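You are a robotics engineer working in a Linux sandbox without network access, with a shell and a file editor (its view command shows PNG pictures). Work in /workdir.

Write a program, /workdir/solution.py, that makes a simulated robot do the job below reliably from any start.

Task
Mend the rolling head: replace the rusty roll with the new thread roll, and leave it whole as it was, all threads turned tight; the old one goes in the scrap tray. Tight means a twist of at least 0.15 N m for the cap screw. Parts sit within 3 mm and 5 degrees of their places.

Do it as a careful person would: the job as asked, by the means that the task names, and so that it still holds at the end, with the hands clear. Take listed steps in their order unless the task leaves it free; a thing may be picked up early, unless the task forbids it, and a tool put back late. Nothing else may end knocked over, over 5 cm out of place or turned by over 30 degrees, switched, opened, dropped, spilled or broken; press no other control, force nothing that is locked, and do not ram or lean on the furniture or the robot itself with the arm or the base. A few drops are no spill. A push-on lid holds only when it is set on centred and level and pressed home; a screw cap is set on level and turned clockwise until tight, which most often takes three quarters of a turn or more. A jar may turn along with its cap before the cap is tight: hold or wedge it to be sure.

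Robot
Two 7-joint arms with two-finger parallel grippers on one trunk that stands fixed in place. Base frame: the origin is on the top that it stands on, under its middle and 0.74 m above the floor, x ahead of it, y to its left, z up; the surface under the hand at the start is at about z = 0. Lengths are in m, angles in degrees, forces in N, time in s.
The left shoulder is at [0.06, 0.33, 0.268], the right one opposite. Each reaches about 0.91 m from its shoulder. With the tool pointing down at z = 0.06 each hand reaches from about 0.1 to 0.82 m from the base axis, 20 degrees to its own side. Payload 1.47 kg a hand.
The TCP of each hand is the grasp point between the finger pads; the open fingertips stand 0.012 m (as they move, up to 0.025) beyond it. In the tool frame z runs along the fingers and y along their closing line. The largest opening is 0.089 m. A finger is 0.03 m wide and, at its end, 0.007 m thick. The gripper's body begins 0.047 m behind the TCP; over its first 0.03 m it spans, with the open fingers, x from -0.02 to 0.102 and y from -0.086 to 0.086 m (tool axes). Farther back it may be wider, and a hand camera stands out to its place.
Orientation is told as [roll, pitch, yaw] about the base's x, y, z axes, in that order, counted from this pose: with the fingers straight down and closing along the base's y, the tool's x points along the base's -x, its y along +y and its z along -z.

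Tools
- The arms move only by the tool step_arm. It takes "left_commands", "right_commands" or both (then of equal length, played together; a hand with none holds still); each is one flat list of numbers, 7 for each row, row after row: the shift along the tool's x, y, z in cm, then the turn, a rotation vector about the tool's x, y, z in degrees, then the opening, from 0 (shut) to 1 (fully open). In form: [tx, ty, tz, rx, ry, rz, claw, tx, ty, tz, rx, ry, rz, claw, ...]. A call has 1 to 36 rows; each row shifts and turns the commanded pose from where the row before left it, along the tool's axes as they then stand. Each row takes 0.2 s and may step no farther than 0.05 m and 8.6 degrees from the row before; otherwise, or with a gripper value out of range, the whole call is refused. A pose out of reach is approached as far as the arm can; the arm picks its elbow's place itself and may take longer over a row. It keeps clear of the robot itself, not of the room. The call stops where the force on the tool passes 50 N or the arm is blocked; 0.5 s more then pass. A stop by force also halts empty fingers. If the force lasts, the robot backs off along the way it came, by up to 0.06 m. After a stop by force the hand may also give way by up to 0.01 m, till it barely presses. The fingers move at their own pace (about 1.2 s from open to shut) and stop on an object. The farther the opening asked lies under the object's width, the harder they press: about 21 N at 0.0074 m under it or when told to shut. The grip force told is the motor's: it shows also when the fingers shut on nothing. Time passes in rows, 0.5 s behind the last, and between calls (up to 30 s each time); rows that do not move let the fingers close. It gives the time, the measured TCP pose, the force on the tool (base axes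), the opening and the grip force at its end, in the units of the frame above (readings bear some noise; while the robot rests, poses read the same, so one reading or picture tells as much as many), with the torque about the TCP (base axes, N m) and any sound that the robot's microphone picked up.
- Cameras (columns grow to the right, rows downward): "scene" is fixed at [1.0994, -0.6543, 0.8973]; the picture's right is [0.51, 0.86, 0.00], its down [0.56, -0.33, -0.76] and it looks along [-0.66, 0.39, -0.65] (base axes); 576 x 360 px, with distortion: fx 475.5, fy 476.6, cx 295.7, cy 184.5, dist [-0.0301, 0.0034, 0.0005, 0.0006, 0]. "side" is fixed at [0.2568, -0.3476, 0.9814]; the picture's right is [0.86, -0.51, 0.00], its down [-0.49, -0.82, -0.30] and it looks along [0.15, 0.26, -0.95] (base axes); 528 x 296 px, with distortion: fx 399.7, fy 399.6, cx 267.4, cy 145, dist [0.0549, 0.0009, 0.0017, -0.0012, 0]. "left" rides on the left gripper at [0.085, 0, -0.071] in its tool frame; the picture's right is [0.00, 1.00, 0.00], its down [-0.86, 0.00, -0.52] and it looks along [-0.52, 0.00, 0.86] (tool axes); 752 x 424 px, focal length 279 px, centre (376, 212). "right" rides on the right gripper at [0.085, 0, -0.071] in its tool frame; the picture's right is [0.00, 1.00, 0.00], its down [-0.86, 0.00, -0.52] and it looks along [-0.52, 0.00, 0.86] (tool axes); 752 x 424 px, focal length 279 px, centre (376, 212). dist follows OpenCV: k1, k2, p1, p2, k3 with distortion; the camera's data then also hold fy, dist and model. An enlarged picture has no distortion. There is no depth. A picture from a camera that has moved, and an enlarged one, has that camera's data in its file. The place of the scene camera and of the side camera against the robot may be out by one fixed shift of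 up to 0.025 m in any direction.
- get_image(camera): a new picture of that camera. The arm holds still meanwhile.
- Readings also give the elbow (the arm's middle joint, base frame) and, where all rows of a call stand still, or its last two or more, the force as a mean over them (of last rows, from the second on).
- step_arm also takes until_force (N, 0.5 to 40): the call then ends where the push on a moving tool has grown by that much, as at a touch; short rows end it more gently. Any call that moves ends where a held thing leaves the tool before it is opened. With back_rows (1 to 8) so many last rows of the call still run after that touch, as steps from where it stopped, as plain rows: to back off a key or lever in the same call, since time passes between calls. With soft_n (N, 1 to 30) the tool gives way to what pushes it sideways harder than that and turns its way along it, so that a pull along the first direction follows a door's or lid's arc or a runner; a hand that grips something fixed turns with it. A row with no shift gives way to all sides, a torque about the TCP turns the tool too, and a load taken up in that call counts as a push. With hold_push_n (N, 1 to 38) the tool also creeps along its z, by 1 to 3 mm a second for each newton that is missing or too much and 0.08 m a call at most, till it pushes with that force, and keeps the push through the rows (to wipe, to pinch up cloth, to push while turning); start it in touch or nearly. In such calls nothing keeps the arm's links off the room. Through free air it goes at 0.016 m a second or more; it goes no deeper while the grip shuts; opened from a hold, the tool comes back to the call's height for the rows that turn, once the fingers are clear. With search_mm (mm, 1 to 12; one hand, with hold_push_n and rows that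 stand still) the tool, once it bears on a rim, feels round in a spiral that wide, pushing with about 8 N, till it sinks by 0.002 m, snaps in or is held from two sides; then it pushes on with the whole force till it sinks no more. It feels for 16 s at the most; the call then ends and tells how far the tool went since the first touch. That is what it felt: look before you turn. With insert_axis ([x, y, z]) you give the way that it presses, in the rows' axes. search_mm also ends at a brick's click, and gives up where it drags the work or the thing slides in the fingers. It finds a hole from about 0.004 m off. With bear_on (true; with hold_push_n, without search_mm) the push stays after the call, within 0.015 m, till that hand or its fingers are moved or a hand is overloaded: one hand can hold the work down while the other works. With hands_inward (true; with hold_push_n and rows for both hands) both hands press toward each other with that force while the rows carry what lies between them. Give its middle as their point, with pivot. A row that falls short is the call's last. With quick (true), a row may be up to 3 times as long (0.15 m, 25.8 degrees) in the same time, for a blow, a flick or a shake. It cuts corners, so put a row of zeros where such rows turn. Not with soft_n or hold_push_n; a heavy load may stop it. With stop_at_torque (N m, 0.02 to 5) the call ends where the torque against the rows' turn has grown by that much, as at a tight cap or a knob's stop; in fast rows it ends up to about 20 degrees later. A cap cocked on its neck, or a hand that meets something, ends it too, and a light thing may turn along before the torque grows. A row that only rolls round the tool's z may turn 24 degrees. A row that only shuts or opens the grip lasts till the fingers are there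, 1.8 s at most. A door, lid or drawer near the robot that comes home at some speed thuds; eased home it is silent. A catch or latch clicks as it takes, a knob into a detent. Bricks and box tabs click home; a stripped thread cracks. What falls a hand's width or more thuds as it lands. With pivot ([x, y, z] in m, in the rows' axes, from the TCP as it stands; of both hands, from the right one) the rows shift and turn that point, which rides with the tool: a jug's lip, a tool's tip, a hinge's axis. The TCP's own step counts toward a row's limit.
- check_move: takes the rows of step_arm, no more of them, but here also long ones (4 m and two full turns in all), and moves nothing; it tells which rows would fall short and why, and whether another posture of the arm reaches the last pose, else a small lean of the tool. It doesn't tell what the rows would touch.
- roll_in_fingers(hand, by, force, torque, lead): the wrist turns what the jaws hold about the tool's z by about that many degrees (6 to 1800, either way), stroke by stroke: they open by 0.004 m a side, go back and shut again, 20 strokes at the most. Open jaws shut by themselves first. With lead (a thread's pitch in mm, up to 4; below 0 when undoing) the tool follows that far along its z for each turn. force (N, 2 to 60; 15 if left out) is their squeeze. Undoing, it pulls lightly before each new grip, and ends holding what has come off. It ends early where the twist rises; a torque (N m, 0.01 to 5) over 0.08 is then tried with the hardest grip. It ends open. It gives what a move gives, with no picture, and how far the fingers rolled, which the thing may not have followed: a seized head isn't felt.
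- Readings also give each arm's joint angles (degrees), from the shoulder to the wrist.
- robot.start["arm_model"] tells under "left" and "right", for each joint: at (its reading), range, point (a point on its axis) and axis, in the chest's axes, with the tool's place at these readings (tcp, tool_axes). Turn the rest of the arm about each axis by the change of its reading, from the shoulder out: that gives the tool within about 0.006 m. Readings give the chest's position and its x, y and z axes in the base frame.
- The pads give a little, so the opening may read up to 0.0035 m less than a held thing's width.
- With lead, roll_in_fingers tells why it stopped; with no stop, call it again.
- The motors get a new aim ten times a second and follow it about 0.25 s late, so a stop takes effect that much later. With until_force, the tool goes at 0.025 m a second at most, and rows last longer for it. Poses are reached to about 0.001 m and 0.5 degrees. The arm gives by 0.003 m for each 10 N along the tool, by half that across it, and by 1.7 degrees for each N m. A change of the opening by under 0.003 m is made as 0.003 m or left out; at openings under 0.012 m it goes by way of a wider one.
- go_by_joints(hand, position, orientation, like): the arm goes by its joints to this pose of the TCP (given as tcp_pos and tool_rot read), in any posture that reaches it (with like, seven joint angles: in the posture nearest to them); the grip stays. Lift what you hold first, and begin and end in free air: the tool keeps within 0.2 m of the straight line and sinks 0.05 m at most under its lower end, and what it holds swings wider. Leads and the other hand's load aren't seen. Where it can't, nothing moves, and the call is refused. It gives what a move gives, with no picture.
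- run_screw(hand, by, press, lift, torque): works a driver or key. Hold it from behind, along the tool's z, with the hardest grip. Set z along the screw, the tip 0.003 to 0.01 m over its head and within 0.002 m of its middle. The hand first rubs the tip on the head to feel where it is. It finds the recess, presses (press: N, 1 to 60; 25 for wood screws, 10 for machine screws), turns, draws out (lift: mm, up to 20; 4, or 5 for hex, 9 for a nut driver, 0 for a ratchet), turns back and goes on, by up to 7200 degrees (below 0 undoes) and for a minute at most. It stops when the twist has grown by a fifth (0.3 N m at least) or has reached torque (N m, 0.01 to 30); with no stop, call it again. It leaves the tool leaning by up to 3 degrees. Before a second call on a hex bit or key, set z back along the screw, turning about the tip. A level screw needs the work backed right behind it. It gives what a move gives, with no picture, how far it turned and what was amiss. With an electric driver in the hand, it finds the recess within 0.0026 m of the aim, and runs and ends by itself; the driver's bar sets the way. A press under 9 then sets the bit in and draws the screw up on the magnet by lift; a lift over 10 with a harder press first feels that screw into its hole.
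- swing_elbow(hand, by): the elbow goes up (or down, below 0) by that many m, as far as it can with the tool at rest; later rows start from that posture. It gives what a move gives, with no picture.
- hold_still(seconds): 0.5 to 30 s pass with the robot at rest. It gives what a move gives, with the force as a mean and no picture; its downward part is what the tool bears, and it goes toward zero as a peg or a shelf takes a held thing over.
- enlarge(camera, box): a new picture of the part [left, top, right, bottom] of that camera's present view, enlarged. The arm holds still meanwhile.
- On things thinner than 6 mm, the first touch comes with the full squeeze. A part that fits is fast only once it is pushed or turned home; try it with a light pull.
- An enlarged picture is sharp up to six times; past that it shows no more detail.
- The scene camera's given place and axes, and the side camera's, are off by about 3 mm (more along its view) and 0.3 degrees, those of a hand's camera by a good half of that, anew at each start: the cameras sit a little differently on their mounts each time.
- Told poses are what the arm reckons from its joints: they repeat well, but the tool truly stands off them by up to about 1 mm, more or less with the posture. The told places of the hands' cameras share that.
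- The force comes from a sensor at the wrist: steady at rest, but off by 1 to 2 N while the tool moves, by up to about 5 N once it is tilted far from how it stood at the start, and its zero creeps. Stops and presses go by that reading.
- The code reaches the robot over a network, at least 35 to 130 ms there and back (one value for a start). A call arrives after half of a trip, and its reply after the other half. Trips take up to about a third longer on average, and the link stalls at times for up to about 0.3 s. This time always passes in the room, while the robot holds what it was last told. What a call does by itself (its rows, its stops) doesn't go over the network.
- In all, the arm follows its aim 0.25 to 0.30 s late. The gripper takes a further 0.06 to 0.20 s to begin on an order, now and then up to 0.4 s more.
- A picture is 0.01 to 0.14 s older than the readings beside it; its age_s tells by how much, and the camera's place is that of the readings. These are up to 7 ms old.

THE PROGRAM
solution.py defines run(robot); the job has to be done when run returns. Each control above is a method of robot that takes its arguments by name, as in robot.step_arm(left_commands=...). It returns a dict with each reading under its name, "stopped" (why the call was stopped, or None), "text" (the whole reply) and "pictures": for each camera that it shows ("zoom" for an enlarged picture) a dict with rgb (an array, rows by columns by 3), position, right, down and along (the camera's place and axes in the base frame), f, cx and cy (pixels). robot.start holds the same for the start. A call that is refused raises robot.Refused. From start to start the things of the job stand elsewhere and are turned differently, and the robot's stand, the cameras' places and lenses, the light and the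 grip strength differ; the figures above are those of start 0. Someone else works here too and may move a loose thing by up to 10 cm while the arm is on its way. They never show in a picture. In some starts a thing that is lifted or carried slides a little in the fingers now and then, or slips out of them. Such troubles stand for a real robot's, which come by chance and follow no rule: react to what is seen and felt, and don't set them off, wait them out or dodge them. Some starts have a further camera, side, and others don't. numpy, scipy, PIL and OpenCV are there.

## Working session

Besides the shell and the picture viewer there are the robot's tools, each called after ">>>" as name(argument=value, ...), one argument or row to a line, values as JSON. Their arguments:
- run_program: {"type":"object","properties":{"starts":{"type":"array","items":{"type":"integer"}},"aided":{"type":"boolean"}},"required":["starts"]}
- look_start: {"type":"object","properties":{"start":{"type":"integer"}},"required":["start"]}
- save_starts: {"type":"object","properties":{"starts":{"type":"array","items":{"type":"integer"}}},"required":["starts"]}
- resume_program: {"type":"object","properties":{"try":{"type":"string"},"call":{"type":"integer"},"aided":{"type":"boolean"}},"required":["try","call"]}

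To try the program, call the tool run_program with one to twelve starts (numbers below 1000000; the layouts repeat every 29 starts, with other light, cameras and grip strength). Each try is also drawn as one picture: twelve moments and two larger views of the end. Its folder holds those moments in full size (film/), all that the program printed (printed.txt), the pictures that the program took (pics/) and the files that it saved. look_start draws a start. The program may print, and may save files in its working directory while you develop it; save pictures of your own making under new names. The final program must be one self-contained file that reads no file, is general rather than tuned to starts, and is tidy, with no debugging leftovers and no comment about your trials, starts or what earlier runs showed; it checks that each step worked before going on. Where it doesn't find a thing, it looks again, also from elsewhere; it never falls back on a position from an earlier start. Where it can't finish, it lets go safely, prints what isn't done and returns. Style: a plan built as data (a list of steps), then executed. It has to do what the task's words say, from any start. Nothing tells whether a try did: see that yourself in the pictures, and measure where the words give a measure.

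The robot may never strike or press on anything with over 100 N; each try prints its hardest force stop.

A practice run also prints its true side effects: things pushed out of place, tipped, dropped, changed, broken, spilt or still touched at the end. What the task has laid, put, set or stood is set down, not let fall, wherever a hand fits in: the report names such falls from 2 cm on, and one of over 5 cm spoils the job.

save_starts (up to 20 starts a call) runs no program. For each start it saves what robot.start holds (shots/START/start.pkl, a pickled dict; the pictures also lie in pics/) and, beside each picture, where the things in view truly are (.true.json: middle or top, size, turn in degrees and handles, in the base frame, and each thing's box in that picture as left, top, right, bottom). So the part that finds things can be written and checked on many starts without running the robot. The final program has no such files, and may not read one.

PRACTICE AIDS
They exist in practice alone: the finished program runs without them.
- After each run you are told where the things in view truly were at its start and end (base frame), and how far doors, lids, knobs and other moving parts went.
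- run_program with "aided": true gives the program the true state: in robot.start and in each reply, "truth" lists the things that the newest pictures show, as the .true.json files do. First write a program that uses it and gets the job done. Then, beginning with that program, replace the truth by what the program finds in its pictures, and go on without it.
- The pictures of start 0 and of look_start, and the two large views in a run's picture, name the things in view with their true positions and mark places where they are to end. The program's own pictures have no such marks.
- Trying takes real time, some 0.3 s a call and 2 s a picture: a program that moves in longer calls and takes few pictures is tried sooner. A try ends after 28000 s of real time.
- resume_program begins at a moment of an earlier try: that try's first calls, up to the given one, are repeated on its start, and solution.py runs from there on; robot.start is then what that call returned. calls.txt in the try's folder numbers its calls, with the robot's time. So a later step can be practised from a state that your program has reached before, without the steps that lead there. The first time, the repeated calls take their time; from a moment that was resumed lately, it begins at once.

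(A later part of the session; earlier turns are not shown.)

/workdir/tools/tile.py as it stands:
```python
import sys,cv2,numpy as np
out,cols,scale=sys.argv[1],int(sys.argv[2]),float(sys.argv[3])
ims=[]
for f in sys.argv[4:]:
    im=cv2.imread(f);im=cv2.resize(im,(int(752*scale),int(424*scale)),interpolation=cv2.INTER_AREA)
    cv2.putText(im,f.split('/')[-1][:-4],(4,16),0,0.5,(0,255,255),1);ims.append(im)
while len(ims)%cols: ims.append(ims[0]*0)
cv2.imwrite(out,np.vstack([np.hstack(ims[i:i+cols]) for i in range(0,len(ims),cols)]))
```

```bash
cd /workdir && cat src/a_head.py src/b_arm.py
```

```text
"""Mend the rolling head: swap its rusty thread roll for the new one.

The cap screws are spun out with the fingers and ride in the front plate while it is
lifted off.  The plate waits, swung aside, on the other two pins, and the washer on the
table.  The rusty roll goes into the scrap tray; the new roll, the washer and the plate
go on; the screws are spun in and tightened with the hex key, which then goes back into
its holder.  Everything is found with the hand cameras.

Lengths are in m, angles in degrees, forces in N.
"""
from collections import namedtuple
from contextlib import suppress
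from dataclasses import dataclass

import cv2
import numpy as np
from scipy import ndimage
from scipy.optimize import least_squares
from scipy.signal import find_peaks
from scipy.spatial.transform import Rotation


class Trouble(Exception):
    """A step did not work out."""


# ---------------------------------------------------------------- geometry

UP = np.array([0.0, 0.0, 1.0])
TOOL_DOWN = np.diag([-1.0, 1.0, -1.0])


def unit(angle):
    return np.stack([np.cos(np.radians(angle)), np.sin(np.radians(angle))], axis=-1)


def bearing(v):
    return np.degrees(np.arctan2(v[..., 1], v[..., 0]))


def distance(a, b):
    """Distance as seen from above."""
    return np.linalg.norm(np.asarray(a)[..., :2] - np.asarray(b)[..., :2], axis=-1)


def wrap(angle, period=360.0):
    return (angle + period / 2) % period - period / 2


def at(xy, z):
    """The point or points at this height over xy."""
    xy = np.asarray(xy, float)
    return np.stack(np.broadcast_arrays(xy[..., 0], xy[..., 1], z), axis=-1)


def lattice(*ticks):
    """All points with these values along each axis."""
    return np.stack(np.meshgrid(*ticks, indexing="ij"), axis=-1)


def turn(axis, angle):
    """Rotation matrix or matrices about one axis."""
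    vectors = np.radians(angle)[..., None] * np.eye(3)["xyz".index(axis)]
    return Rotation.from_rotvec(vectors).as_matrix()


def turn_between(a, b):
    """The rotation vector, in a's axes and degrees, that takes axes a to axes b."""
    return Rotation.from_matrix(a.T @ b).as_rotvec(degrees=True)


def pointing_down(yaw, pitch=0.0):
    """Tool axes for fingers down at this yaw, then pitched about their closing line."""
    return turn("z", yaw) @ TOOL_DOWN @ turn("y", pitch)


def yaw_and_pitch(axes):
    yaw = bearing(axes[:, 1]) - 90
    rest = pointing_down(yaw).T @ axes
    return yaw, np.degrees(np.arctan2(rest[0, 2], rest[0, 0]))


# ---------------------------------------------------------------- the arms

SHOULDERS = {"left": np.array([0.06, 0.33]), "right": np.array([0.06, -0.33])}
FULL_GAP = 0.0889
MAX_ROWS = 36
ROW_TURN = 8.0
WRIST_RANGE = (25.0, 335.0)             # tool yaw, counted from the arm's own heading
GIVE = np.array([0.00015, 0.00015, 0.0003])     # m for each N, in tool axes
SHOULDER_GAP = 0.22                     # the hand passes its own shoulder no nearer
TRUNK_GAP = 0.2                         # so far from the trunk it can turn freely
ELBOW_STRAY = 0.08
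CLEAR_HEIGHT = 0.13                     # the things of the job are all lower
TALL = 0.29                             # and so is whatever else stands on the table
LOOKOUT_HEIGHT = 0.38
CAMERA_AT = np.array([0.085, 0.0, -0.071])
CAMERA_AXES = np.array([[0.0, 1.0, 0.0], [-0.855, 0.0, -0.519], [-0.519, 0.0, 0.855]])
CAMERA_FOCAL, PICTURE_SIZE = 279.0, np.array([752, 424])


def fingertip(gap):
    """How far the fingertips stand beyond the TCP; the fingers swing on links."""
    return 0.0254 - 0.0542 + float(np.sqrt(0.0542 ** 2 - ((gap - 0.018) / 2) ** 2))


class Arm:
    """One arm: its latest readings, the pose that it was last told, and its camera."""

    def __init__(self, robot, side):
        self.robot, self.side, self.shoulder = robot, side, SHOULDERS[side]
        self._read(robot.start)
        self.aim, self.aim_axes, self.claw = self.pos, self.axes, 1.0
        self.rest = self.force, self.moment     # as last read in free air
        self.hang = 0.0                 # how far a held thing reaches below the TCP
        self.parked = False
        self.cramped = False            # the last travel fell short
        self.camera_at = CAMERA_AT
        self.table_colour = None

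    def _read(self, reply):
        def reading(name):
            return np.array(reply[f"{self.side}_{name}"], float)

        self.pos = reading("tcp_pos")
        self.axes = Rotation.from_euler("xyz", reading("tool_rot"), degrees=True).as_matrix() @ TOOL_DOWN
        self.force, self.moment = reading("wrist_force"), reading("moment")
        self.gap = float(reading("finger_gap"))
        self.last_joint, self.elbow = reading("joint angles")[6], reading("elbow")

    def _rows(self, poses):
        pos, axes, rows = self.aim, self.aim_axes, []
        for next_pos, next_axes, claw in poses:
            rows += [*(axes.T @ (next_pos - pos) * 100), *turn_between(axes, next_axes), claw]
            pos, axes = next_pos, next_axes
        return {f"{self.side}_commands": [round(float(value), 5) for value in rows]}

    def play(self, poses, **options):
        """Run through (position, axes, claw) poses, one a row; False if that was cut short."""
        self.parked = False
        for first in range(0, len(poses), MAX_ROWS):
            batch = poses[first:first + MAX_ROWS]
            reply = self.robot.step_arm(**self._rows(batch), **options)
            self._read(reply)
            self.aim, self.aim_axes, self.claw = batch[-1]
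            if reply["stopped"]:
                self.aim = self.pos - self.given()
                self.aim_axes = self.axes
                return False
        return True

    def push(self):
        """The force that meets the tool."""
        return self.force - self.rest[0]

    def given(self):
        """How far the tool has given way to that force."""
        return self.axes @ (GIVE * (self.push() @ self.axes))

    def torque_about(self, point):
        """The torque that meets the tool about the upright through this point, in N m."""
        return float((self.moment - self.rest[1] + np.cross(self.pos - point, self.push()))[2])

    def _arrived(self):
        """In free air: is the tool at its aim?  Also keeps the reckoned aim from drifting."""
        miss, twist = self.pos - self.aim, turn_between(self.aim_axes, self.axes)
        there = np.linalg.norm(miss) < 0.002 and np.linalg.norm(twist) < 1.5
        share = 0.25 if there else 1.0
        if there:
            self.rest = self.force, self.moment
        self.aim = self.aim + share * miss
        self.aim_axes = self.aim_axes @ Rotation.from_rotvec(share * twist, degrees=True).as_matrix()
        return there

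    def _straight(self, pos, axes, step):
        twist = turn_between(self.aim_axes, self.aim_axes if axes is None else axes)
        count = 1 + int(max(np.linalg.norm(pos - self.aim) / step, np.linalg.norm(twist) / ROW_TURN))
        return [(self.aim + share * (pos - self.aim),
                 self.aim_axes @ Rotation.from_rotvec(share * twist, degrees=True).as_matrix(),
                 self.claw) for share in np.arange(1, count + 1) / count]

    def move(self, pos, axes=None, step=0.02):
        """A straight move through free air."""
        return self.play(self._straight(pos, axes, step)) and self._arrived()

    def feel(self, pos, axes=None, step=0.004, limit=7.0):
        """A slow straight move that ends at a touch; True if the tool got all the way."""
        self.play(self._straight(pos, axes, step), until_force=limit)
        return np.linalg.norm(self.pos - pos) < 0.002

    def press(self, pos, axes=None):
        """A short move that goes on against a touch, as far as the arm gives."""
        self.play(self._straight(pos, axes, 0.003))

    def set_gap(self, gap):
        self.play([(self.aim, self.aim_axes, min(1.0, gap / FULL_GAP))])

    def heading(self, pos):
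        return bearing(np.asarray(pos)[..., :2] - self.shoulder)

    def wrist(self, pos, yaw):
        return (yaw - self.heading(pos)) % 360

    def wrist_now(self):
        return self.wrist(self.aim, yaw_and_pitch(self.aim_axes)[0])

    def in_turn(self, wrists):
        """These turns of the wrist, in order from the nearer end."""
        return sorted(wrists, reverse=bool(self.wrist_now() > 180))

    def over(self, pos, z, nearest, farthest):
        """The point at this height over pos, kept within this range of the shoulder and off the trunk."""
        out = np.clip(distance(pos, self.shoulder), nearest, farthest)
        x, y = self.shoulder + out * unit(self.heading(pos))
        return np.array([max(x, np.sqrt(max(TRUNK_GAP ** 2 - y ** 2, 0.0))), y, z])

    def wrist_allows(self, pos, yaw):
        return WRIST_RANGE[0] <= self.wrist(pos, yaw) <= WRIST_RANGE[1]

    def route(self, pos, yaw, pitch, step=0.04, row_turn=ROW_TURN, hop=False):
        """The height to start from, and the poses from there to above pos, with the wrist in its range."""
        lowest = pos[2] if hop else CLEAR_HEIGHT + max(self.hang, fingertip(0.018))
        heights = np.clip([self.aim[2], pos[2]], lowest, LOOKOUT_HEIGHT)
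        heights[0] = max(heights[0], min(heights[1], LOOKOUT_HEIGHT - 0.05))
        shares = np.linspace(0, 1, 400)
        way = self.aim[:2] + shares[:, None] * (pos[:2] - self.aim[:2]) - self.shoulder
        radii = np.linalg.norm(way, axis=1)
        way *= np.maximum(1, min(SHOULDER_GAP, radii[0], radii[-1]) / radii)[:, None]
        points = at(way + self.shoulder, np.interp(shares, [0, 1], heights))
        wrist_now = 180 + self.last_joint * np.sign(self.shoulder[1])
        wrist_now += wrap(self.wrist_now() - wrist_now)
        yaws = self.heading(points) + np.interp(shares, [0, 1], [wrist_now, self.wrist(pos, yaw)])
        pitches = np.interp(shares, [0, 1], [yaw_and_pitch(self.aim_axes)[1], pitch])
        rows = np.cumsum(np.maximum(np.linalg.norm(np.diff(points, axis=0), axis=1) / step,
                                    np.hypot(np.diff(yaws), np.diff(pitches)) / row_turn) + 1e-9)
        picks = np.searchsorted(rows, np.linspace(0, rows[-1], int(rows[-1] * 1.05) + 2)[1:] - 1e-12) + 1
        return points[0], [(points[i], pointing_down(yaws[i], pitches[i]), self.claw) for i in picks]

    def reaches(self, pos, yaw, pitch=0.0):
        """Can the hand get there, and a little lower and nearer to its shoulder?"""
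        if not self.wrist_allows(pos, yaw):
            return False
        pos = pos - at(0.005 * unit(self.heading(pos)), 0.005)
        top, poses = self.route(pos, yaw, pitch, step=0.1, row_turn=30.0)
        poses = [(top, self.aim_axes, self.claw), *poses, (pos, *poses[-1][1:])]
        return "fall short" not in self.robot.check_move(**self._rows(poses))["text"]

    def travel(self, pos, yaw, pitch=0.0, hop=False):
        """Go to pos or, where that is low and this is more than a hop, to the clear height above it."""
        if self.cramped and self.aim[0] < TRUNK_GAP:
            self.move(np.array([TRUNK_GAP, *self.aim[1:]]))
        top, poses = self.route(pos, yaw, pitch, 0.03 if self.hang else 0.04, hop=hop)
        if abs(top[2] - self.aim[2]) > 0.002 and not self.play(self._straight(top, None, 0.03)):
            return False
        self._right_elbow()
        played = self.play(self._straight(*poses[0][:2], 0.045) + poses[1:])
        self.cramped = played and not self._arrived()
        if self.cramped or not played:
            return False
        self._right_elbow()
        return pos[2] < self.aim[2] + 0.005 or self.move(pos, step=0.04)

    def _right_elbow(self):
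        """Bring an elbow that has swung out back up: the arm is less true with it out."""
        if abs((self.elbow[:2] - self.shoulder) @ unit(self.heading(self.pos) + 90)) > ELBOW_STRAY:
            self._read(self.robot.swing_elbow(hand=self.side, by=0.3))

    def park(self):
        """Fold up high in front of the shoulder, out of the other arm's way."""
        pos = at(self.shoulder + [0.23, 0.0], 0.55)
        for _ in range(2):
            if not self.parked:
                self.travel(pos, 180.0)
                self.parked = np.linalg.norm(self.pos - pos) < 0.03
        return self.parked

    def _view(self, picture):
        return View(picture, self.pos + self.axes @ self.camera_at, self.table_colour)

    def look(self):
        return self._view(self.robot.get_image(camera=self.side)["pictures"][self.side])

    def look_closely(self, point, radius):
        """An enlarged picture of what lies within radius of the point."""
        local = CAMERA_AXES @ ((point - self.pos) @ self.axes - self.camera_at)
        half = PICTURE_SIZE / 2 * np.clip(CAMERA_FOCAL * radius / local[2] / 212, 1 / 5, 1)
        middle = np.clip(PICTURE_SIZE / 2 + CAMERA_FOCAL * local[:2] / local[2], half, PICTURE_SIZE - half)
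        box = [int(round(value)) for value in (*(middle - half), *(middle + half))]
        return self._view(self.robot.enlarge(camera=self.side, box=box)["pictures"]["zoom"])
```

```bash
cd /workdir && cat src/d_parts.py; cat tools/l.sh tools/resume.sh tools/build.sh; ls runs/042_start241 runs/042_start241/pics | head -100
```

```text
# ---------------------------------------------------------------- the things of the job

# Heights in the head: where a roll, a washer and the plate bear, and the screws' heads when tight.
ROLL_SEAT, WASHER_SEAT, PLATE_SEAT, SCREW_TOP = 0.044, 0.070, 0.076, 0.092
PIN_TOP = 0.082
PINS = 0.031 * unit(np.array([0.0, 120.0, 240.0]))
SCREW_WIDTH, THREAD_LENGTH, THREAD_PITCH = 0.013, 0.0076, 0.00125
TRAY_FLOOR = 0.004
HOLDER_FLOOR, HOLDER_TOP = 0.004, 0.045
KEY_LENGTH = 0.099          # from the middle of its handle to its tip


def screw_edges(centre):
    """The head of a screw that bears on the plate."""
    return np.vstack([rim(0.0065, 0.0155, FAR, centre), rim(0.0065, 0.008, NEAR, centre)])


def two_faced(height, *rims):
    """The edges of a ring whose underside looks like its top."""
    edges = np.vstack(rims)
    underside = edges[edges[:, 2, 2] > 0] * [1, 1, -1]
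    underside[:, 0, 2] += height
    return np.vstack([edges, underside])


def hoops(*sizes):
    """Points on level circles of these radii and heights."""
    return np.vstack([at(radius * unit(np.arange(0, 360, 30)), z) for radius, z in sizes])


BARE_PLATE_EDGES = np.vstack([
    rim(0.009, 0.0245), rim(0.0105, 0.026), rim(0.0124, 0.026), rim(0.013, 0.008, NEAR),
    outline(PINS, 0.014, 0.008), outline(PINS, 0.014, 0.0, NEAR)])
PLATE_EDGES = np.vstack([BARE_PLATE_EDGES, *map(screw_edges, PINS)])
ROLL_EDGES = two_faced(
    0.026, rim(0.0082, 0.025, FAR), rim(0.0092, 0.026), rim(0.0205, 0.026),
    rim(0.0212, 0.0254, NEAR), rim(0.023, 0.0238, NEAR), rim(0.023, 0.0038, NEAR))
WASHER_EDGES = two_faced(
    0.006, rim(0.0083, 0.0008, FAR), rim(0.0083, 0.0052, FAR), rim(0.0091, 0.006), rim(0.0146, 0.006),
    rim(0.015, 0.0053, NEAR), rim(0.015, 0.0004, NEAR))
HOLE_EDGES = np.vstack([rim(0.0055, HOLDER_TOP), rim(0.004, HOLDER_TOP - 0.0015)])
ROLL_BODY = hoops((0.013, 0.002), (0.021, 0.002), (0.013, 0.024), (0.021, 0.024))

# The fingers' gap on a thing, the fingertips' height over its underside, and how far off its
# middle the pads take it.
Grip = namedtuple("Grip", "width tips offset", defaults=[0.0])


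@dataclass(eq=False)
class Thing:
    """A thing as it stands or lies on the table.

    look tells how it shows from afar, as rings of (colour, height, inner radius, outer radius,
    share of the ring that has the colour).  body holds points within it, by their colour.
    period is the turn after which it looks the same, 0 if it is round.
    """

    name: str
    radius: float
    height: float
    look: tuple = ()
    body: dict = None
    edges: np.ndarray = None
    period: float = 0
    grip: Grip = None


HEAD = Thing("rolling head", 0.093, 0.102, look=(
    ("steel", 0.086, 0.013, 0.024, 0.9), ("dark", 0.012, 0.056, 0.066, 0.8),
    ("table", 0.0, 0.097, 0.11, 0.9)))
TRAY = Thing("scrap tray", 0.083, 0.03, look=(
    ("red", 0.02, 0.03, 0.05, 1.0), ("red", 0.02, 0.05, 0.07, 0.7), ("table", 0.015, 0.088, 0.1, 0.9)))
HOLDER = Thing("key holder", 0.065, HOLDER_TOP, edges=HOLE_EDGES)
KEY = Thing("hex key", 0.045, 0.112, grip=Grip(0.018, 0.0), look=(
    ("orange", 0.105, 0.0, 0.007, 1.0), ("orange", 0.105, 0.025, 0.036, 0.17),
    ("blue", 0.01, 0.015, 0.04, 0.3)))
FALLEN_KEY = Thing("fallen hex key", 0.06, 0.018, period=360, grip=Grip(0.076, 0.001), body={
    "handle": lattice([-0.006, 0.006], np.linspace(-0.035, 0.035, 5), [0.003, 0.015]).reshape(-1, 3),
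    "black": lattice(np.linspace(-0.097, -0.014, 14), [0.0], [0.009]).reshape(-1, 3)})
PLATE = Thing(
    "front plate", 0.045, 0.026, edges=BARE_PLATE_EDGES, period=120, grip=Grip(0.026, 0.012, 0.0085),
    look=(("steel", 0.012, 0.013, 0.026, 0.8), ("table", 0.008, 0.048, 0.058, 0.9)),
    body={"steel": hoops((0.011, 0.024), (0.019, 0.002))})
WASHER = Thing(
    "washer", 0.015, 0.006, edges=WASHER_EDGES, grip=Grip(0.030, 0.001),
    look=(("bronze", 0.005, 0.01, 0.014, 0.9), ("table", 0.003, 0.02, 0.028, 0.9)),
    body={"bronze": hoops((0.01, 0.001), (0.014, 0.001), (0.01, 0.005), (0.014, 0.005))})
RUSTY_ROLL = Thing(
    "rusty roll", 0.023, 0.026, edges=ROLL_EDGES, grip=Grip(0.046, 0.003), body={"rust": ROLL_BODY},
    look=(("rust", 0.026, 0.011, 0.02, 0.8), ("rust", 0.026, 0.0, 0.011, 0.6)))
NEW_ROLL = Thing(
    "new roll", 0.023, 0.026, edges=ROLL_EDGES, grip=Grip(0.046, 0.003), body={"steel": ROLL_BODY},
    look=(("steel", 0.026, 0.011, 0.02, 0.95), ("table", 0.018, 0.03, 0.035, 0.95),
          ("table", 0.018, 0.035, 0.04, 0.95)))
# The coloured oblongs that show from above: colour, height, length and width.
OBLONGS = {KEY: ("handle", HOLDER_FLOOR + KEY_LENGTH, 0.076, 0.018), TRAY: ("red", 0.03, 0.13, 0.1)}

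LEVEL = np.eye(3)


class Place(namedtuple("Place", "pos yaw lean", defaults=[0.0, LEVEL])):
    """The middle of a thing's underside, its yaw, and the rotation that then tips it."""

    @property
    def axis(self):
        return self.lean[:, 2]

    @property
    def is_level(self):
        return self.lean is LEVEL

    @property
    def on_head(self):
        return self.pos[2] > ROLL_SEAT - 0.004

    def middle(self, thing):
        return self.pos + thing.height / 2 * self.axis

    def tilt(self, yaw):
        """How far it leans towards this direction."""
        return np.degrees(np.arctan2(unit(yaw) @ self.axis[:2], self.axis[2]))
#!/bin/bash
# l.sh RUN [FROM] [TO] [WIDTH]: compact log
sed -n "/${2:-.}/,/${3:-^NEVER}/p" /workdir/runs/$1/log.txt | sed -E 's/^ *[0-9.]+ //; s/  +/ /g; s/(left|right) hand //; s/out of reach, approached as far as the arm can/OOR/; s/would fall short/short/; s/the force on the tool changed by as much as was asked.*/touch/; s/; the commanded.*//; s/row [0-9, ]+\(row [0-9]+: the arm would//' | grep -v -E "swing_elbow|stops so far: [0-9]$|twist|> (search|examine|try_to_take)|examine -> True|truth|try_to_take -> " | cut -c1-${4:-120}
#!/bin/bash
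# resume.sh RUN CALL FIRST_STEP [extra.py]: build a program that goes on from a saved state (extra.py may define _go(job))
cd /workdir
cat > /tmp/resume.py <<X
_STATE = '$(cat runs/$1/state_$2.txt)'
def _go(job):
    for name, action, *a in PLAN[$3:]: action(job, *a)
$(cat ${4:-/dev/null})
def run(robot):
    job = Job(_Robot(robot)); _load(job, _STATE); _S['calls'] = $2
    try: _go(job); print('done')
    except Trouble as e: _w("TROUBLE", e); print("trouble", e)
    except Exception as e:
        import traceback; _w(traceback.format_exc()[-500:]); print("CRASH", repr(e)[:200], traceback.extract_tb(e.__traceback__)[-1][1:3])
    finally: _w('END')
X
tools/build.sh /tmp/resume.py
#!/bin/bash
# build.sh [final|extra files]
cd /workdir
if [ "$1" = final ]; then cat src/[a-z]_*.py > solution.py; else cat src/[a-z]_*.py tools/trace.py "$@" > solution.py; fi
python3 -c "import ast;ast.parse(open('solution.py').read())" && wc -l solution.py
runs/042_start241:
calls.txt
film
film.png
log.txt
pics
printed.txt
solution.py
state_129.txt
state_137.txt
state_154.txt
state_173.txt
state_208.txt
state_25.txt
state_37.txt
state_68.txt
state_99.txt

runs/042_start241/pics:
000_left.json
000_left.png
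000_right.json
000_right.png
000_scene.json
000_scene.png
000_side.json
000_side.png
006_left.json
006_left.png
009_left.json
009_left.png
011_left.json
011_left.png
015_left.json
015_left.png
024_right.json
024_right.png
026_right.json
026_right.png
029_right.json
029_right.png
031_right.json
031_right.png
036_zoom.json
036_zoom.png
039_zoom.json
039_zoom.png
042_zoom.json
042_zoom.png
046_zoom.json
046_zoom.png
088_zoom.json
088_zoom.png
126_zoom.json
126_zoom.png
162_zoom.json
162_zoom.png
171_zoom.json
171_zoom.png
174_zoom.json
174_zoom.png
183_zoom.json
183_zoom.png
186_zoom.json
186_zoom.png
189_zoom.json
189_zoom.png
197_zoom.json
197_zoom.png
203_zoom.json
203_zoom.png
206_zoom.json
206_zoom.png
219_zoom.json
219_zoom.png
223_right.json
223_right.png
224_zoom.json
224_zoom.png
227_zoom.json
227_zoom.png
230_zoom.json
230_zoom.png
238_zoom.json
238_zoom.png
240_zoom.json
240_zoom.png
242_zoom.json
242_zoom.png
246_right.json
246_right.png
255_right.json
255_right.png
257_zoom.json
257_zoom.png
263_zoom.json
263_zoom.png
269_zoom.json
269_zoom.png
272_zoom.json
```

```bash
cd /workdir && tools/l.sh 042_start241 "put_on.*new\|NEW_ROLL\|new roll" | head -90; cat tools/show.py; cat tools/trace.py
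```

```text
#208 == put the new roll on
#209 choose_grip new_roll -> (366.3,0) 
#209 ! detour [154.8 59.6 205.9] [37.8 -129.8 155.4]
#216 sighting (_),new_roll -> [34.7 -128.9] pic33
#218 fit_standing new_roll,[34.7 -128.9 0.0],0.008 -> P([35.5 -128.2 0.0],-0.0) q0.86 pic34 true [36.0 -128.0 0.0] tilt 
#221 feel [35.5 -128.2 26.6] miss [-0.1 0.2 -0.3] dF [ 0.1 0.1 -0.4] gap 60.0 elb -0.15
#222 grasp new_roll,366.3,0,0.06 -> True 
#223 feel [35.5 -128.2 41.6] miss [0.2 0.1 -0.4] dF [ 0.3 0. -2.9] gap 45.6 elb -0.16
#223 lift P([35.5 -128.2 0.0],0.0),366.3 -> True 
#224 measure -> True new roll [0.2 -0.0 -0.1 0.1 -0.0] q0.85 pic35 err [-0.6 0.1 0.3] tilt 0
#230 measure -> True new roll [0.2 -0.1 -0.2 0.0 -0.0] q0.77 pic36 err [-0.8 0.1 0.3] tilt 0
#232 feel [169.1 -149.8 113.8] miss [0.1 0.7 0.1] dF [-0.2 0.1 0. ] gap 45.6 elb -0.13
#233 measure -> True new roll [0.4 -0.1 -0.4 0.1 -0.0] q0.76 pic37 err [-0.2 0.1 0.3] tilt 0
#234 feel [169.3 -149.8 102.6] miss [-0.3 0.6 2.4] dF [-2. -1.7 5.9] gap 45.6 elb -0.13
#234 lower [168.9 -149.9 44.0],359.9,0.044,(0.033) -> 0.03541 
#235 feel [169.3 -149.8 111.2] miss [-0.7 0.7 0.5] dF [-0.2 -0.2 -0.2] gap 45.6 elb -0.13
#240 measure -> True new roll [0.6 -0.1 -0.6 0.5 -0.0] q0.71 pic38 err [-0.8 -0.1 0.5] tilt 0
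#242 feel [168.9 -149.2 102.4] miss [-0.3 -0.1 2.3] dF [-0.1 -2. 4.5] gap 45.6 elb -0.06
#242 lower [168.3 -149.3 44.0],359.9,0.044,(0.033) -> 0.03532 
#243 feel [168.9 -149.2 111.1] miss [-0.6 0.3 0.5] dF [ 0.1 0.2 -0.2] gap 45.6 elb -0.06
#247 measure -> True new roll [0.8 -0.0 -0.6 0.7 -0.0] q0.69 pic39 err [-1.5 0.3 0.6] tilt 1
#249 feel [169.7 -150.6 102.4] miss [-0.4 0.7 2.6] dF [-3.4 -0.7 6.3] gap 45.6 elb -0.06
#249 lower [168.9 -150.7 44.0],359.9,0.044,(0.033) -> 0.03563 
#250 feel [169.7 -150.6 110.7] miss [-0.9 0.1 -0.2] dF [ 0.1 -0.2 0. ] gap 45.6 elb -0.06
#254 measure -> True new roll [0.9 -0.0 -0.7 0.8 -0.0] q0.69 pic40 err [-1.4 -0.5 0.4] tilt 0
#256 ! step_arm stopped in row 4 (right hand): touch
#256 feel [170.3 -149.2 102.3] miss [-0.5 -0.4 3.0] dF [ 0. 0. -0.1] gap 45.6 elb -0.06
#256 lower [169.4 -149.2 44.0],359.9,0.044,(0.033) -> 0.03602 
#257 feel [169.8 -149.6 113.3] miss [0.0 1.0 0.6] dF [0. 0.2 0. ] gap 45.6 elb -0.06
#260 measure -> True new roll [0.8 -0.0 -0.7 1.2 -0.0] q0.72 pic41 err [-1.2 -0.1 0.5] tilt 1
#262 feel [168.9 -150.0 102.3] miss [0.3 0.4 2.5] dF [-3. -1.8 7. ] gap 45.6 elb -0.06
#262 lower [168.1 -150.0 44.0],359.9,0.044,(0.033) -> 0.0355 
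#263 feel [168.9 -150.0 110.8] miss [-0.4 -0.2 0.1] dF [ 0. -0.1 0.1] gap 45.6 elb -0.06
#267 measure -> True new roll [0.4 -0.0 -0.5 1.0 -0.0] q0.73 pic42 err [-0.6 -0.0 0.4] tilt 0
#269 feel [169.9 -150.3 102.5] miss [0.4 0.7 3.3] dF [-4. -1.3 8.6] gap 45.6 elb -0.06
#269 lower [169.5 -150.3 44.0],359.9,0.044,(0.033) -> 0.03629 
#270 feel [169.9 -150.3 110.2] miss [0.3 0.1 0.1] dF [-0.2 -0.1 -0.1] gap 45.6 elb -0.06
#274 measure -> True new roll [0.3 -0.0 -0.5 1.4 -0.0] q0.73 pic43 err [-1.1 0.3 0.3] tilt 0
#276 feel [169.1 -149.0 102.5] miss [0.0 0.0 2.6] dF [-2.6 -2.8 7.2] gap 45.6 elb -0.06
#276 lower [168.7 -149.1 44.0],359.9,0.044,(0.033) -> 0.03563 
#277 feel [169.1 -149.0 110.8] miss [-0.2 0.4 -0.3] dF [ 0.3 -0.1 0.1] gap 45.6 elb -0.06
#281 measure -> True new roll [0.5 0.0 -0.6 1.7 -0.0] q0.71 pic44 err [-0.9 0.0 0.6] tilt 0
#283 feel [168.9 -150.6 102.4] miss [0.3 0.8 2.9] dF [-3. -0.6 6.4] gap 45.6 elb -0.06
#283 lower [168.5 -150.5 44.0],359.9,0.044,(0.033) -> 0.03586 
#284 feel [168.9 -150.6 110.6] miss [-0.2 -0.2 0.3] dF [ 0.1 -0.1 0.1] gap 45.6 elb -0.06
#288 measure -> True new roll [0.6 -0.2 -1.0 2.1 -0.0] q0.72 pic45 err [-1.7 -0.4 1.5] tilt 1
#290 feel [170.3 -149.4 102.0] miss [-0.6 0.0 3.8] dF [-3.8 -2.6 9.1] gap 45.6 elb -0.06
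#290 lower [169.6 -149.6 44.0],359.9,0.044,(0.033) -> 0.03677 
#291 feel [170.3 -149.4 109.3] miss [-0.6 -0.2 -0.3] dF [0.3 0.2 0. ] gap 45.6 elb -0.06
#295 measure -> True new roll [0.6 -0.1 -1.1 3.2 -0.0] q0.67 pic46 err [-2.1 0.3 1.7] tilt 0
#297 feel [168.8 -149.4 101.9] miss [-0.5 0.5 3.1] dF [-3.1 -2.9 7.9] gap 45.6 elb -0.05
#297 lower [168.2 -149.5 44.0],359.9,0.044,(0.033) -> 0.03606 
#298 feel [168.8 -149.4 109.9] miss [-0.1 -0.1 -0.1] dF [ 0. -0.2 0. ] gap 45.6 elb -0.06
#298 > set_aside 
#298 > try_to_set_down [274.0 -18.0 0.0]
#302 measure -> True new roll [0.3 0.1 -0.7 3.1 -0.0] q0.70 pic47 err [-2.0 0.4 1.3] tilt 1
#304 feel [273.8 -18.2 37.3] miss [0.5 0.0 0.1] dF [-0.1 0.2 0. ] gap 45.6 elb -0.00
#305 measure -> True new roll [-0.5 0.1 -0.2 2.4 -0.0] q0.80 pic48 err [-1.1 0.2 0.7] tilt 1
#307 feel [274.1 -17.5 24.3] miss [1.2 0.4 1.9] dF [0. 0. 4.1] gap 45.6 elb -0.00
#307 lower [274.0 -18.0 0.0],250.6,0.012 -> 0.0003839 
#309 try_to_set_down -> True 
#312 END
import sys,os,glob
run=sys.argv[1]
fs=[None]+sorted((f for f in glob.glob(f'/workdir/runs/{run}/pics/*.png') if not os.path.basename(f).startswith('000_')),key=lambda f:int(os.path.basename(f).split('_')[0]))
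os.system(f'python3 /workdir/tools/tile.py /workdir/view/t.png {sys.argv[2]} {sys.argv[3]} '+' '.join(fs[int(n)] for n in sys.argv[4:]))


# ================= development tracing (not part of the final program) =================
import time as _time
_log = open('log.txt', 'w'); _S = dict(depth=0, clock=0.0, n=0, pics=0, truth=[], calls=0, share=0)
def _w(*a): print('%6.1f #%d' % (_S['clock'], _S['calls']), ' ' * _S['depth'], *a, file=_log, flush=True)
def _f(v):
    if isinstance(v, Thing): return v.name.replace(' ', '_')
    if isinstance(v, Place): return 'P(%s,%.1f%s)' % (_f(v.pos), v.yaw, '' if v.is_level else ',lean%.0f>%.0f' % (np.degrees(np.arccos(min(1, v.axis[2]))), bearing(v.axis)))
    if isinstance(v, np.ndarray) and v.size <= 6: return '[' + ' '.join('%.1f' % (x * 1e3 if abs(x) < 1 and i < 3 else x) for i, x in enumerate(v.ravel())) + ']'
    if isinstance(v, (float, np.floating)): return '%.4g' % v
    if isinstance(v, (tuple, list)) and len(v) < 6: return '(' + ','.join(map(_f, v)) + ')'
    if isinstance(v, (str, int, bool, np.bool_, type(None))): return str(v)
    return '_'
def _truth(name, near):
    T = [t for t in _S['truth'] if name.split()[-1] in t['name'] and 'centre' in t and (name.split()[0] == 'rusty') == ('rusty' in t['name'])]
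    if not T: return None
    return min(T, key=lambda t: np.linalg.norm(np.array(t['centre']) - near))
class _Robot:
    def __init__(s, r): s._r = r; s.start = r.start; s.Refused = r.Refused
    def __getattr__(s, name):
        def call(**k):
            _S['calls'] += 1
            rep = getattr(s._r, name)(**k)
            _S['clock'] = rep.get('clock', _S['clock'])
            if rep.get('pictures') and name in ('get_image', 'enlarge'): _S['pics'] += 1; _S['truth'] = rep.get('truth', [])
            if 'left the tool' in str(rep.get('stopped')): _S['lost'] = 8
            if name in ('get_image', 'enlarge') and _S.get('lost'):
                _S['lost'] -= 1
                for t in _S['truth']:
                    if 'centre' in t and _S.get('held', '#') in t['name']: _w('truth', t['name'][:12], _f(np.array(t['centre'])), 'tilt', t['tilt'], 'pic%d' % _S['pics'])
            extra = [l for l in rep['text'].split('\n') if l and not l.startswith(('left_', 'right_', 'chest', 'clock')) and 'joints allow' not in l and 'in reach' not in l and 'stops so far' not in l]
            if name == 'swing_elbow': _w('! swing_elbow')
            if name in ('step_arm', 'check_move') and (extra or rep.get('stopped')): _w('!', name, ' | '.join(extra)[:170])
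            return rep
        return call
def _wrap(owner, name, enter=False, more=None):
    fn = getattr(owner, name) if owner else globals()[name]
    def g(*a, **k):
        args = '' if name in ('twist', 'measure', 'fit_head', 'fit_rise') else ','.join(x for x in map(_f, a) if x != '_')
        if enter: _w('>', name, args)
        _S['depth'] += 1
        try: r = fn(*a, **k)
        finally: _S['depth'] -= 1
        if not enter or r is not None: _w(name, '' if enter else args, '->', _f(r), more(r, *a) if more else '')
        return r
    if owner: setattr(owner, name, g)
    else: globals()[name] = g
    return g
_match = match
def match(*a):
    r = _match(*a); _S['share'] = r[1]; return r
_breed = breed
def breed(*a):
    r = _breed(*a); _S['share'] = r[2]; return r
def _m_stand(r, view, thing, pos, *a):
    t = _truth(thing.name, pos); e = ''
    if t: e = 'true ' + _f(np.array([*t['centre'][:2], t['foot_top_z'][0]])) + ' tilt %s yaw %s' % (t['tilt'], t['yaw'])
    return 'q%.2f pic%d %s' % (_S['share'], _S['pics'], e)
def _m_hold(r, h, arm):
    pos, axes = arm.pos, arm.axes
    _S['held'] = h.thing.name.split()[-1]; _S['lost'] = 0
    foot, ax = h.pose(h.values); mid = pos + axes @ (foot + ax[:, 2] * (0.054 if isinstance(h, KeyHold) else h.length / 2)); t = _truth(h.thing.name, mid)
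    e = ' err %s tilt %s' % (_f((np.array(t['centre']) - mid) @ axes), t['tilt']) if t else ''
    return '%s %s q%.2f pic%d%s' % (h.thing.name, _f(h.values), _S.get('share', 0), _S['pics'], e)
for _n in ('try_to_take', 'set_aside', 'search', 'take_key', 'try_key', 'put_key_back', 'spin', 'find_tray', 'try_to_set_down', 'examine', 'restore_key', 'holster', 'drag', 'lay_key_anew'): _wrap(Job, _n, True)
for _n in ('lower', 'looks_seated', 'choose_grip', 'grasp', 'lift', 'comes_free'): _wrap(Job, _n)
_lp = Room.lets_pass
def _lp2(room, poses):
    r = _lp(room, poses)
    if not r: _w('! detour', _f(poses[0][0]), _f(poses[-1][0]))
    return r
Room.lets_pass = _lp2
_tq = Arm.torque_about
def _tq2(arm, p):
    r = _tq(arm, p)
    if _S.get('tq') != _S['calls']: _w('twist %.3f dF %s z %.1f gap %.1f' % (r, np.round(arm.push(), 1), arm.pos[2] * 1e3, arm.gap * 1e3))
    _S['tq'] = _S['calls']; return r
Arm.torque_about = _tq2
_wrap(Hold, 'measure', more=_m_hold); _wrap(KeyHold, 'measure', more=_m_hold)
_wrap(None, 'fit_standing', more=_m_stand)
for _n in ('fit_head', 'fit_oblong', 'leads'): _wrap(None, _n)
_wrap(None, 'fit_lying', more=lambda r, views, thing, near, tw: _m_stand(r, None, thing, near))
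_wrap(None, 'fit_rise', more=lambda *a: 'q%.2f pic%d' % (_S['share'], _S['pics']))
_wrap(None, 'sighting', more=lambda *a: 'pic%d' % _S['pics'])
_feel = Arm.feel
def _feel2(arm, pos, *a, **k):
    r = _feel(arm, pos, *a, **k); _w('feel', _f(pos), 'miss', _f(arm.pos - pos), 'dF', np.round(arm.push(), 1), 'gap %.1f' % (arm.gap * 1e3), 'elb %.2f' % ((arm.elbow[:2] - arm.shoulder) @ unit(arm.heading(arm.pos) + 90))); return r
Arm.feel = _feel2
_press = Arm.press
def _press2(arm, pos, *a, **k):
    _press(arm, pos, *a, **k); _w('press', _f(pos), 'miss', _f(arm.pos - pos), 'dF', np.round(arm.push(), 1), 'dM', np.round(arm.moment - arm.rest[1], 2))
Arm.press = _press2
import pickle as _pk, zlib as _zl, base64 as _b64
_THINGS = {t.name: t for t in (HEAD, TRAY, HOLDER, KEY, FALLEN_KEY, PLATE, WASHER, RUSTY_ROLL, NEW_ROLL)}
def _save(job):
    if job.room is None: return
    st = dict(places={t.name: (p.pos, p.yaw, None if p.is_level else p.lean) for t, p in job.places.items()},
              room={z: np.packbits(m > 0) for z, m in zip(Room.LEVELS, job.room.maps)}, main=job.main.side, arm=job.arm.side, key_yaw=job.key_yaw,
              hold=job.hold and (type(job.hold).__name__, job.hold.thing.name, job.hold.values),
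              arms=[{k: getattr(a, k) for k in ('aim', 'aim_axes', 'claw', 'rest', 'hang', 'parked', 'camera_at', 'table_colour')} for a in job.arms])
    open('state_%d.txt' % _S['calls'], 'w').write(_b64.b64encode(_zl.compress(_pk.dumps(st))).decode())
def _load(job, text):
    st = _pk.loads(_zl.decompress(_b64.b64decode(text)))
    job.places = {_THINGS[n]: Place(p, y, LEVEL if l is None else l) for n, (p, y, l) in st['places'].items()}
    job.room = Room.__new__(Room); job.room.places = job.places
    job.room.maps = [(CELL * ndimage.distance_transform_edt(np.unpackbits(st['room'].get(z, st['room'][0.07] if z < 0.2 else np.packbits(cv2.fillConvexPoly(np.zeros(MAP.shape[:2]), cv2.convexHull(cv2.findNonZero(np.unpackbits(st['room'][0.0])[:MAP[..., 0].size].reshape(MAP.shape[:2]))), 1) > 0)))[:MAP[..., 0].size].reshape(MAP.shape[:2]))).astype(np.float32) for z in Room.LEVELS]
    job.main, job.arm = (next(a for a in job.arms if a.side == st[k]) for k in ('main', 'arm')); job.key_yaw = st['key_yaw']
    job.hold = st['hold'] and globals()[st['hold'][0]](_THINGS[st['hold'][1]], st['hold'][2])
    for a, d in zip(job.arms, st['arms']): a.__dict__.update(d)
def _step(name, action):
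    def g(job, *a):
        _w('==', name); _save(job); return action(job, *a)
    return g
PLAN[:] = [(s[0], _step(s[0], s[1]), *s[2:]) for s in PLAN]
_run = run
def run(robot):
    try: _run(_Robot(robot))
    finally: _w('END')
_run2 = run
def run(robot):
    import traceback
    try: _run2(robot)
    except Exception as e:
        _w(traceback.format_exc()[-500:]); print('CRASH', repr(e)[:200], traceback.extract_tb(e.__traceback__)[-1][1:3])
```

```bash
cd /workdir && python3 tools/show.py 042_start241 2 0.8 35 37 39 46; tools/l.sh 042_start241 "rest the front" "put the new" | head -60
```

```text
#137 == rest the front plate on the other two pins
#140 measure -> True front plate [-8.1 0.0 11.3 0.3 -59.9] q0.69 pic17 err [-4.0 -6.6 -0.7] tilt 0
#141 feel [239.0 -149.9 114.2] miss [-0.1 -0.1 -0.1] dF [0.2 0.2 0.8] gap 26.0 elb 0.06
#142 feel [239.1 -149.9 111.7] miss [0.1 -0.1 1.6] dF [-0.1 -0.6 5.1] gap 26.0 elb 0.06
#142 lower [230.9 -149.9 76.0],179.8,0.017,(0.001) -> 6.628e-05 
#154 fit_lying (_,_,_),front_plate,[230.9 -149.9 89.0] -> P([230.1 -149.7 75.3],-119.5,lean12>1) q0.73 pic20 true [229.0
#154 == lay the washer aside
#155 choose_grip washer -> (359.9,0) 
#159 feel [168.9 -149.9 96.1] miss [0.5 -0.1 -0.2] dF [0.1 0. 0.2] gap 36.4 elb -0.01
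#160 grasp washer,359.9,0,0.037 -> True 
#161 feel [168.9 -149.9 116.1] miss [0.2 -0.5 0.0] dF [ 0.4 -0.1 -0.4] gap 30.0 elb -0.01
#161 lift P([168.9 -149.9 70.0],179.9),359.9 -> True 
#162 measure -> True washer [-0.0 0.0 20.5 0.0 -0.0] q0.89 pic21 err [0.1 -0.5 -0.4] tilt 0
#162 > set_aside [48.9 -149.7 0.0]
#162 > try_to_set_down [122.0 -34.0 0.0]
#167 measure -> True washer [-0.1 0.1 20.7 -0.1 -0.0] q0.88 pic22 err [0.8 -0.0 -1.0] tilt 0
#169 feel [121.9 -33.9 38.7] miss [0.4 -0.3 -0.1] dF [-0.2 0.3 -0.2] gap 30.0 elb 0.02
#170 measure -> True washer [-0.2 0.1 20.6 -0.0 -0.0] q0.94 pic23 err [0.3 0.6 -1.0] tilt 0
#171 ! step_arm stopped in row 5 (right hand): touch
#171 feel [121.9 -33.8 25.1] miss [0.4 -0.4 0.9] dF [0.1 0.3 0.4] gap 30.0 elb 0.01
#171 lower [122.0 -34.0 0.0],273.2,0.012 -> -0.0006473 
#173 try_to_set_down -> True 
#173 == put the rusty roll in the scrap tray
#174 choose_grip rusty_roll -> (179.9,0) 
#179 feel [168.9 -149.9 70.6] miss [-0.4 0.8 0.6] dF [ 0.3 -0.2 0.1] gap 52.4 elb 0.06
#180 grasp rusty_roll,179.9,0,0.053 -> True 
#181 feel [168.9 -149.9 116.6] miss [-0.3 0.8 -0.3] dF [ 0.3 -0.2 -2.5] gap 46.0 elb 0.06
#181 lift P([168.9 -149.9 44.0],179.9),179.9 -> True 
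#182 measure -> True rusty roll [0.9 0.0 0.9 0.3 0.0] q0.72 pic24 err [-0.5 -0.2 0.4] tilt 0
#182 > find_tray 
#186 fit_oblong scrap_tray,[167.5 93.7 0.0] -> P([169.4 94.4 0.0],121.1) 
#186 find_tray -> P([169.4 94.4 0.0],121.1) 
#187 measure -> True rusty roll [1.2 -0.0 0.9 0.4 0.0] q0.72 pic26 err [0.3 0.5 0.4] tilt 0
#187 > try_to_set_down [169.4 94.4 4.0],[211.1 391.1],(scrap_tray)
#190 measure -> True rusty roll [1.0 0.2 0.8 0.1 0.0] q0.73 pic27 err [0.2 0.4 0.0] tilt 0
#192 feel [168.4 94.0 42.8] miss [0.3 -0.3 -0.7] dF [ 0.2 -0.2 -0.1] gap 46.0 elb -0.04
#193 measure -> True rusty roll [1.0 0.1 0.8 -0.0 0.0] q0.78 pic28 err [0.3 0.2 0.3] tilt 0
#194 feel [168.4 94.0 29.3] miss [0.4 0.4 2.0] dF [-0.2 -2.4 6.4] gap 46.0 elb -0.04
#194 lower [169.4 94.4 4.0],211.1,0.012 -> 0.0004955 
#196 try_to_set_down -> True 
#204 fit_lying (_,_,_),rusty_roll,[169.4 94.4 17.0] -> P([169.6 94.5 3.1],105.0) q0.98 pic31 true [170.0 94.0 4.0] tilt 
#204 > find_tray 
#208 fit_oblong scrap_tray,[169.4 94.4 0.0] -> P([168.4 94.7 0.0],121.8) 
#208 find_tray -> P([168.4 94.7 0.0],121.8) 
#208 == put the new roll on
```

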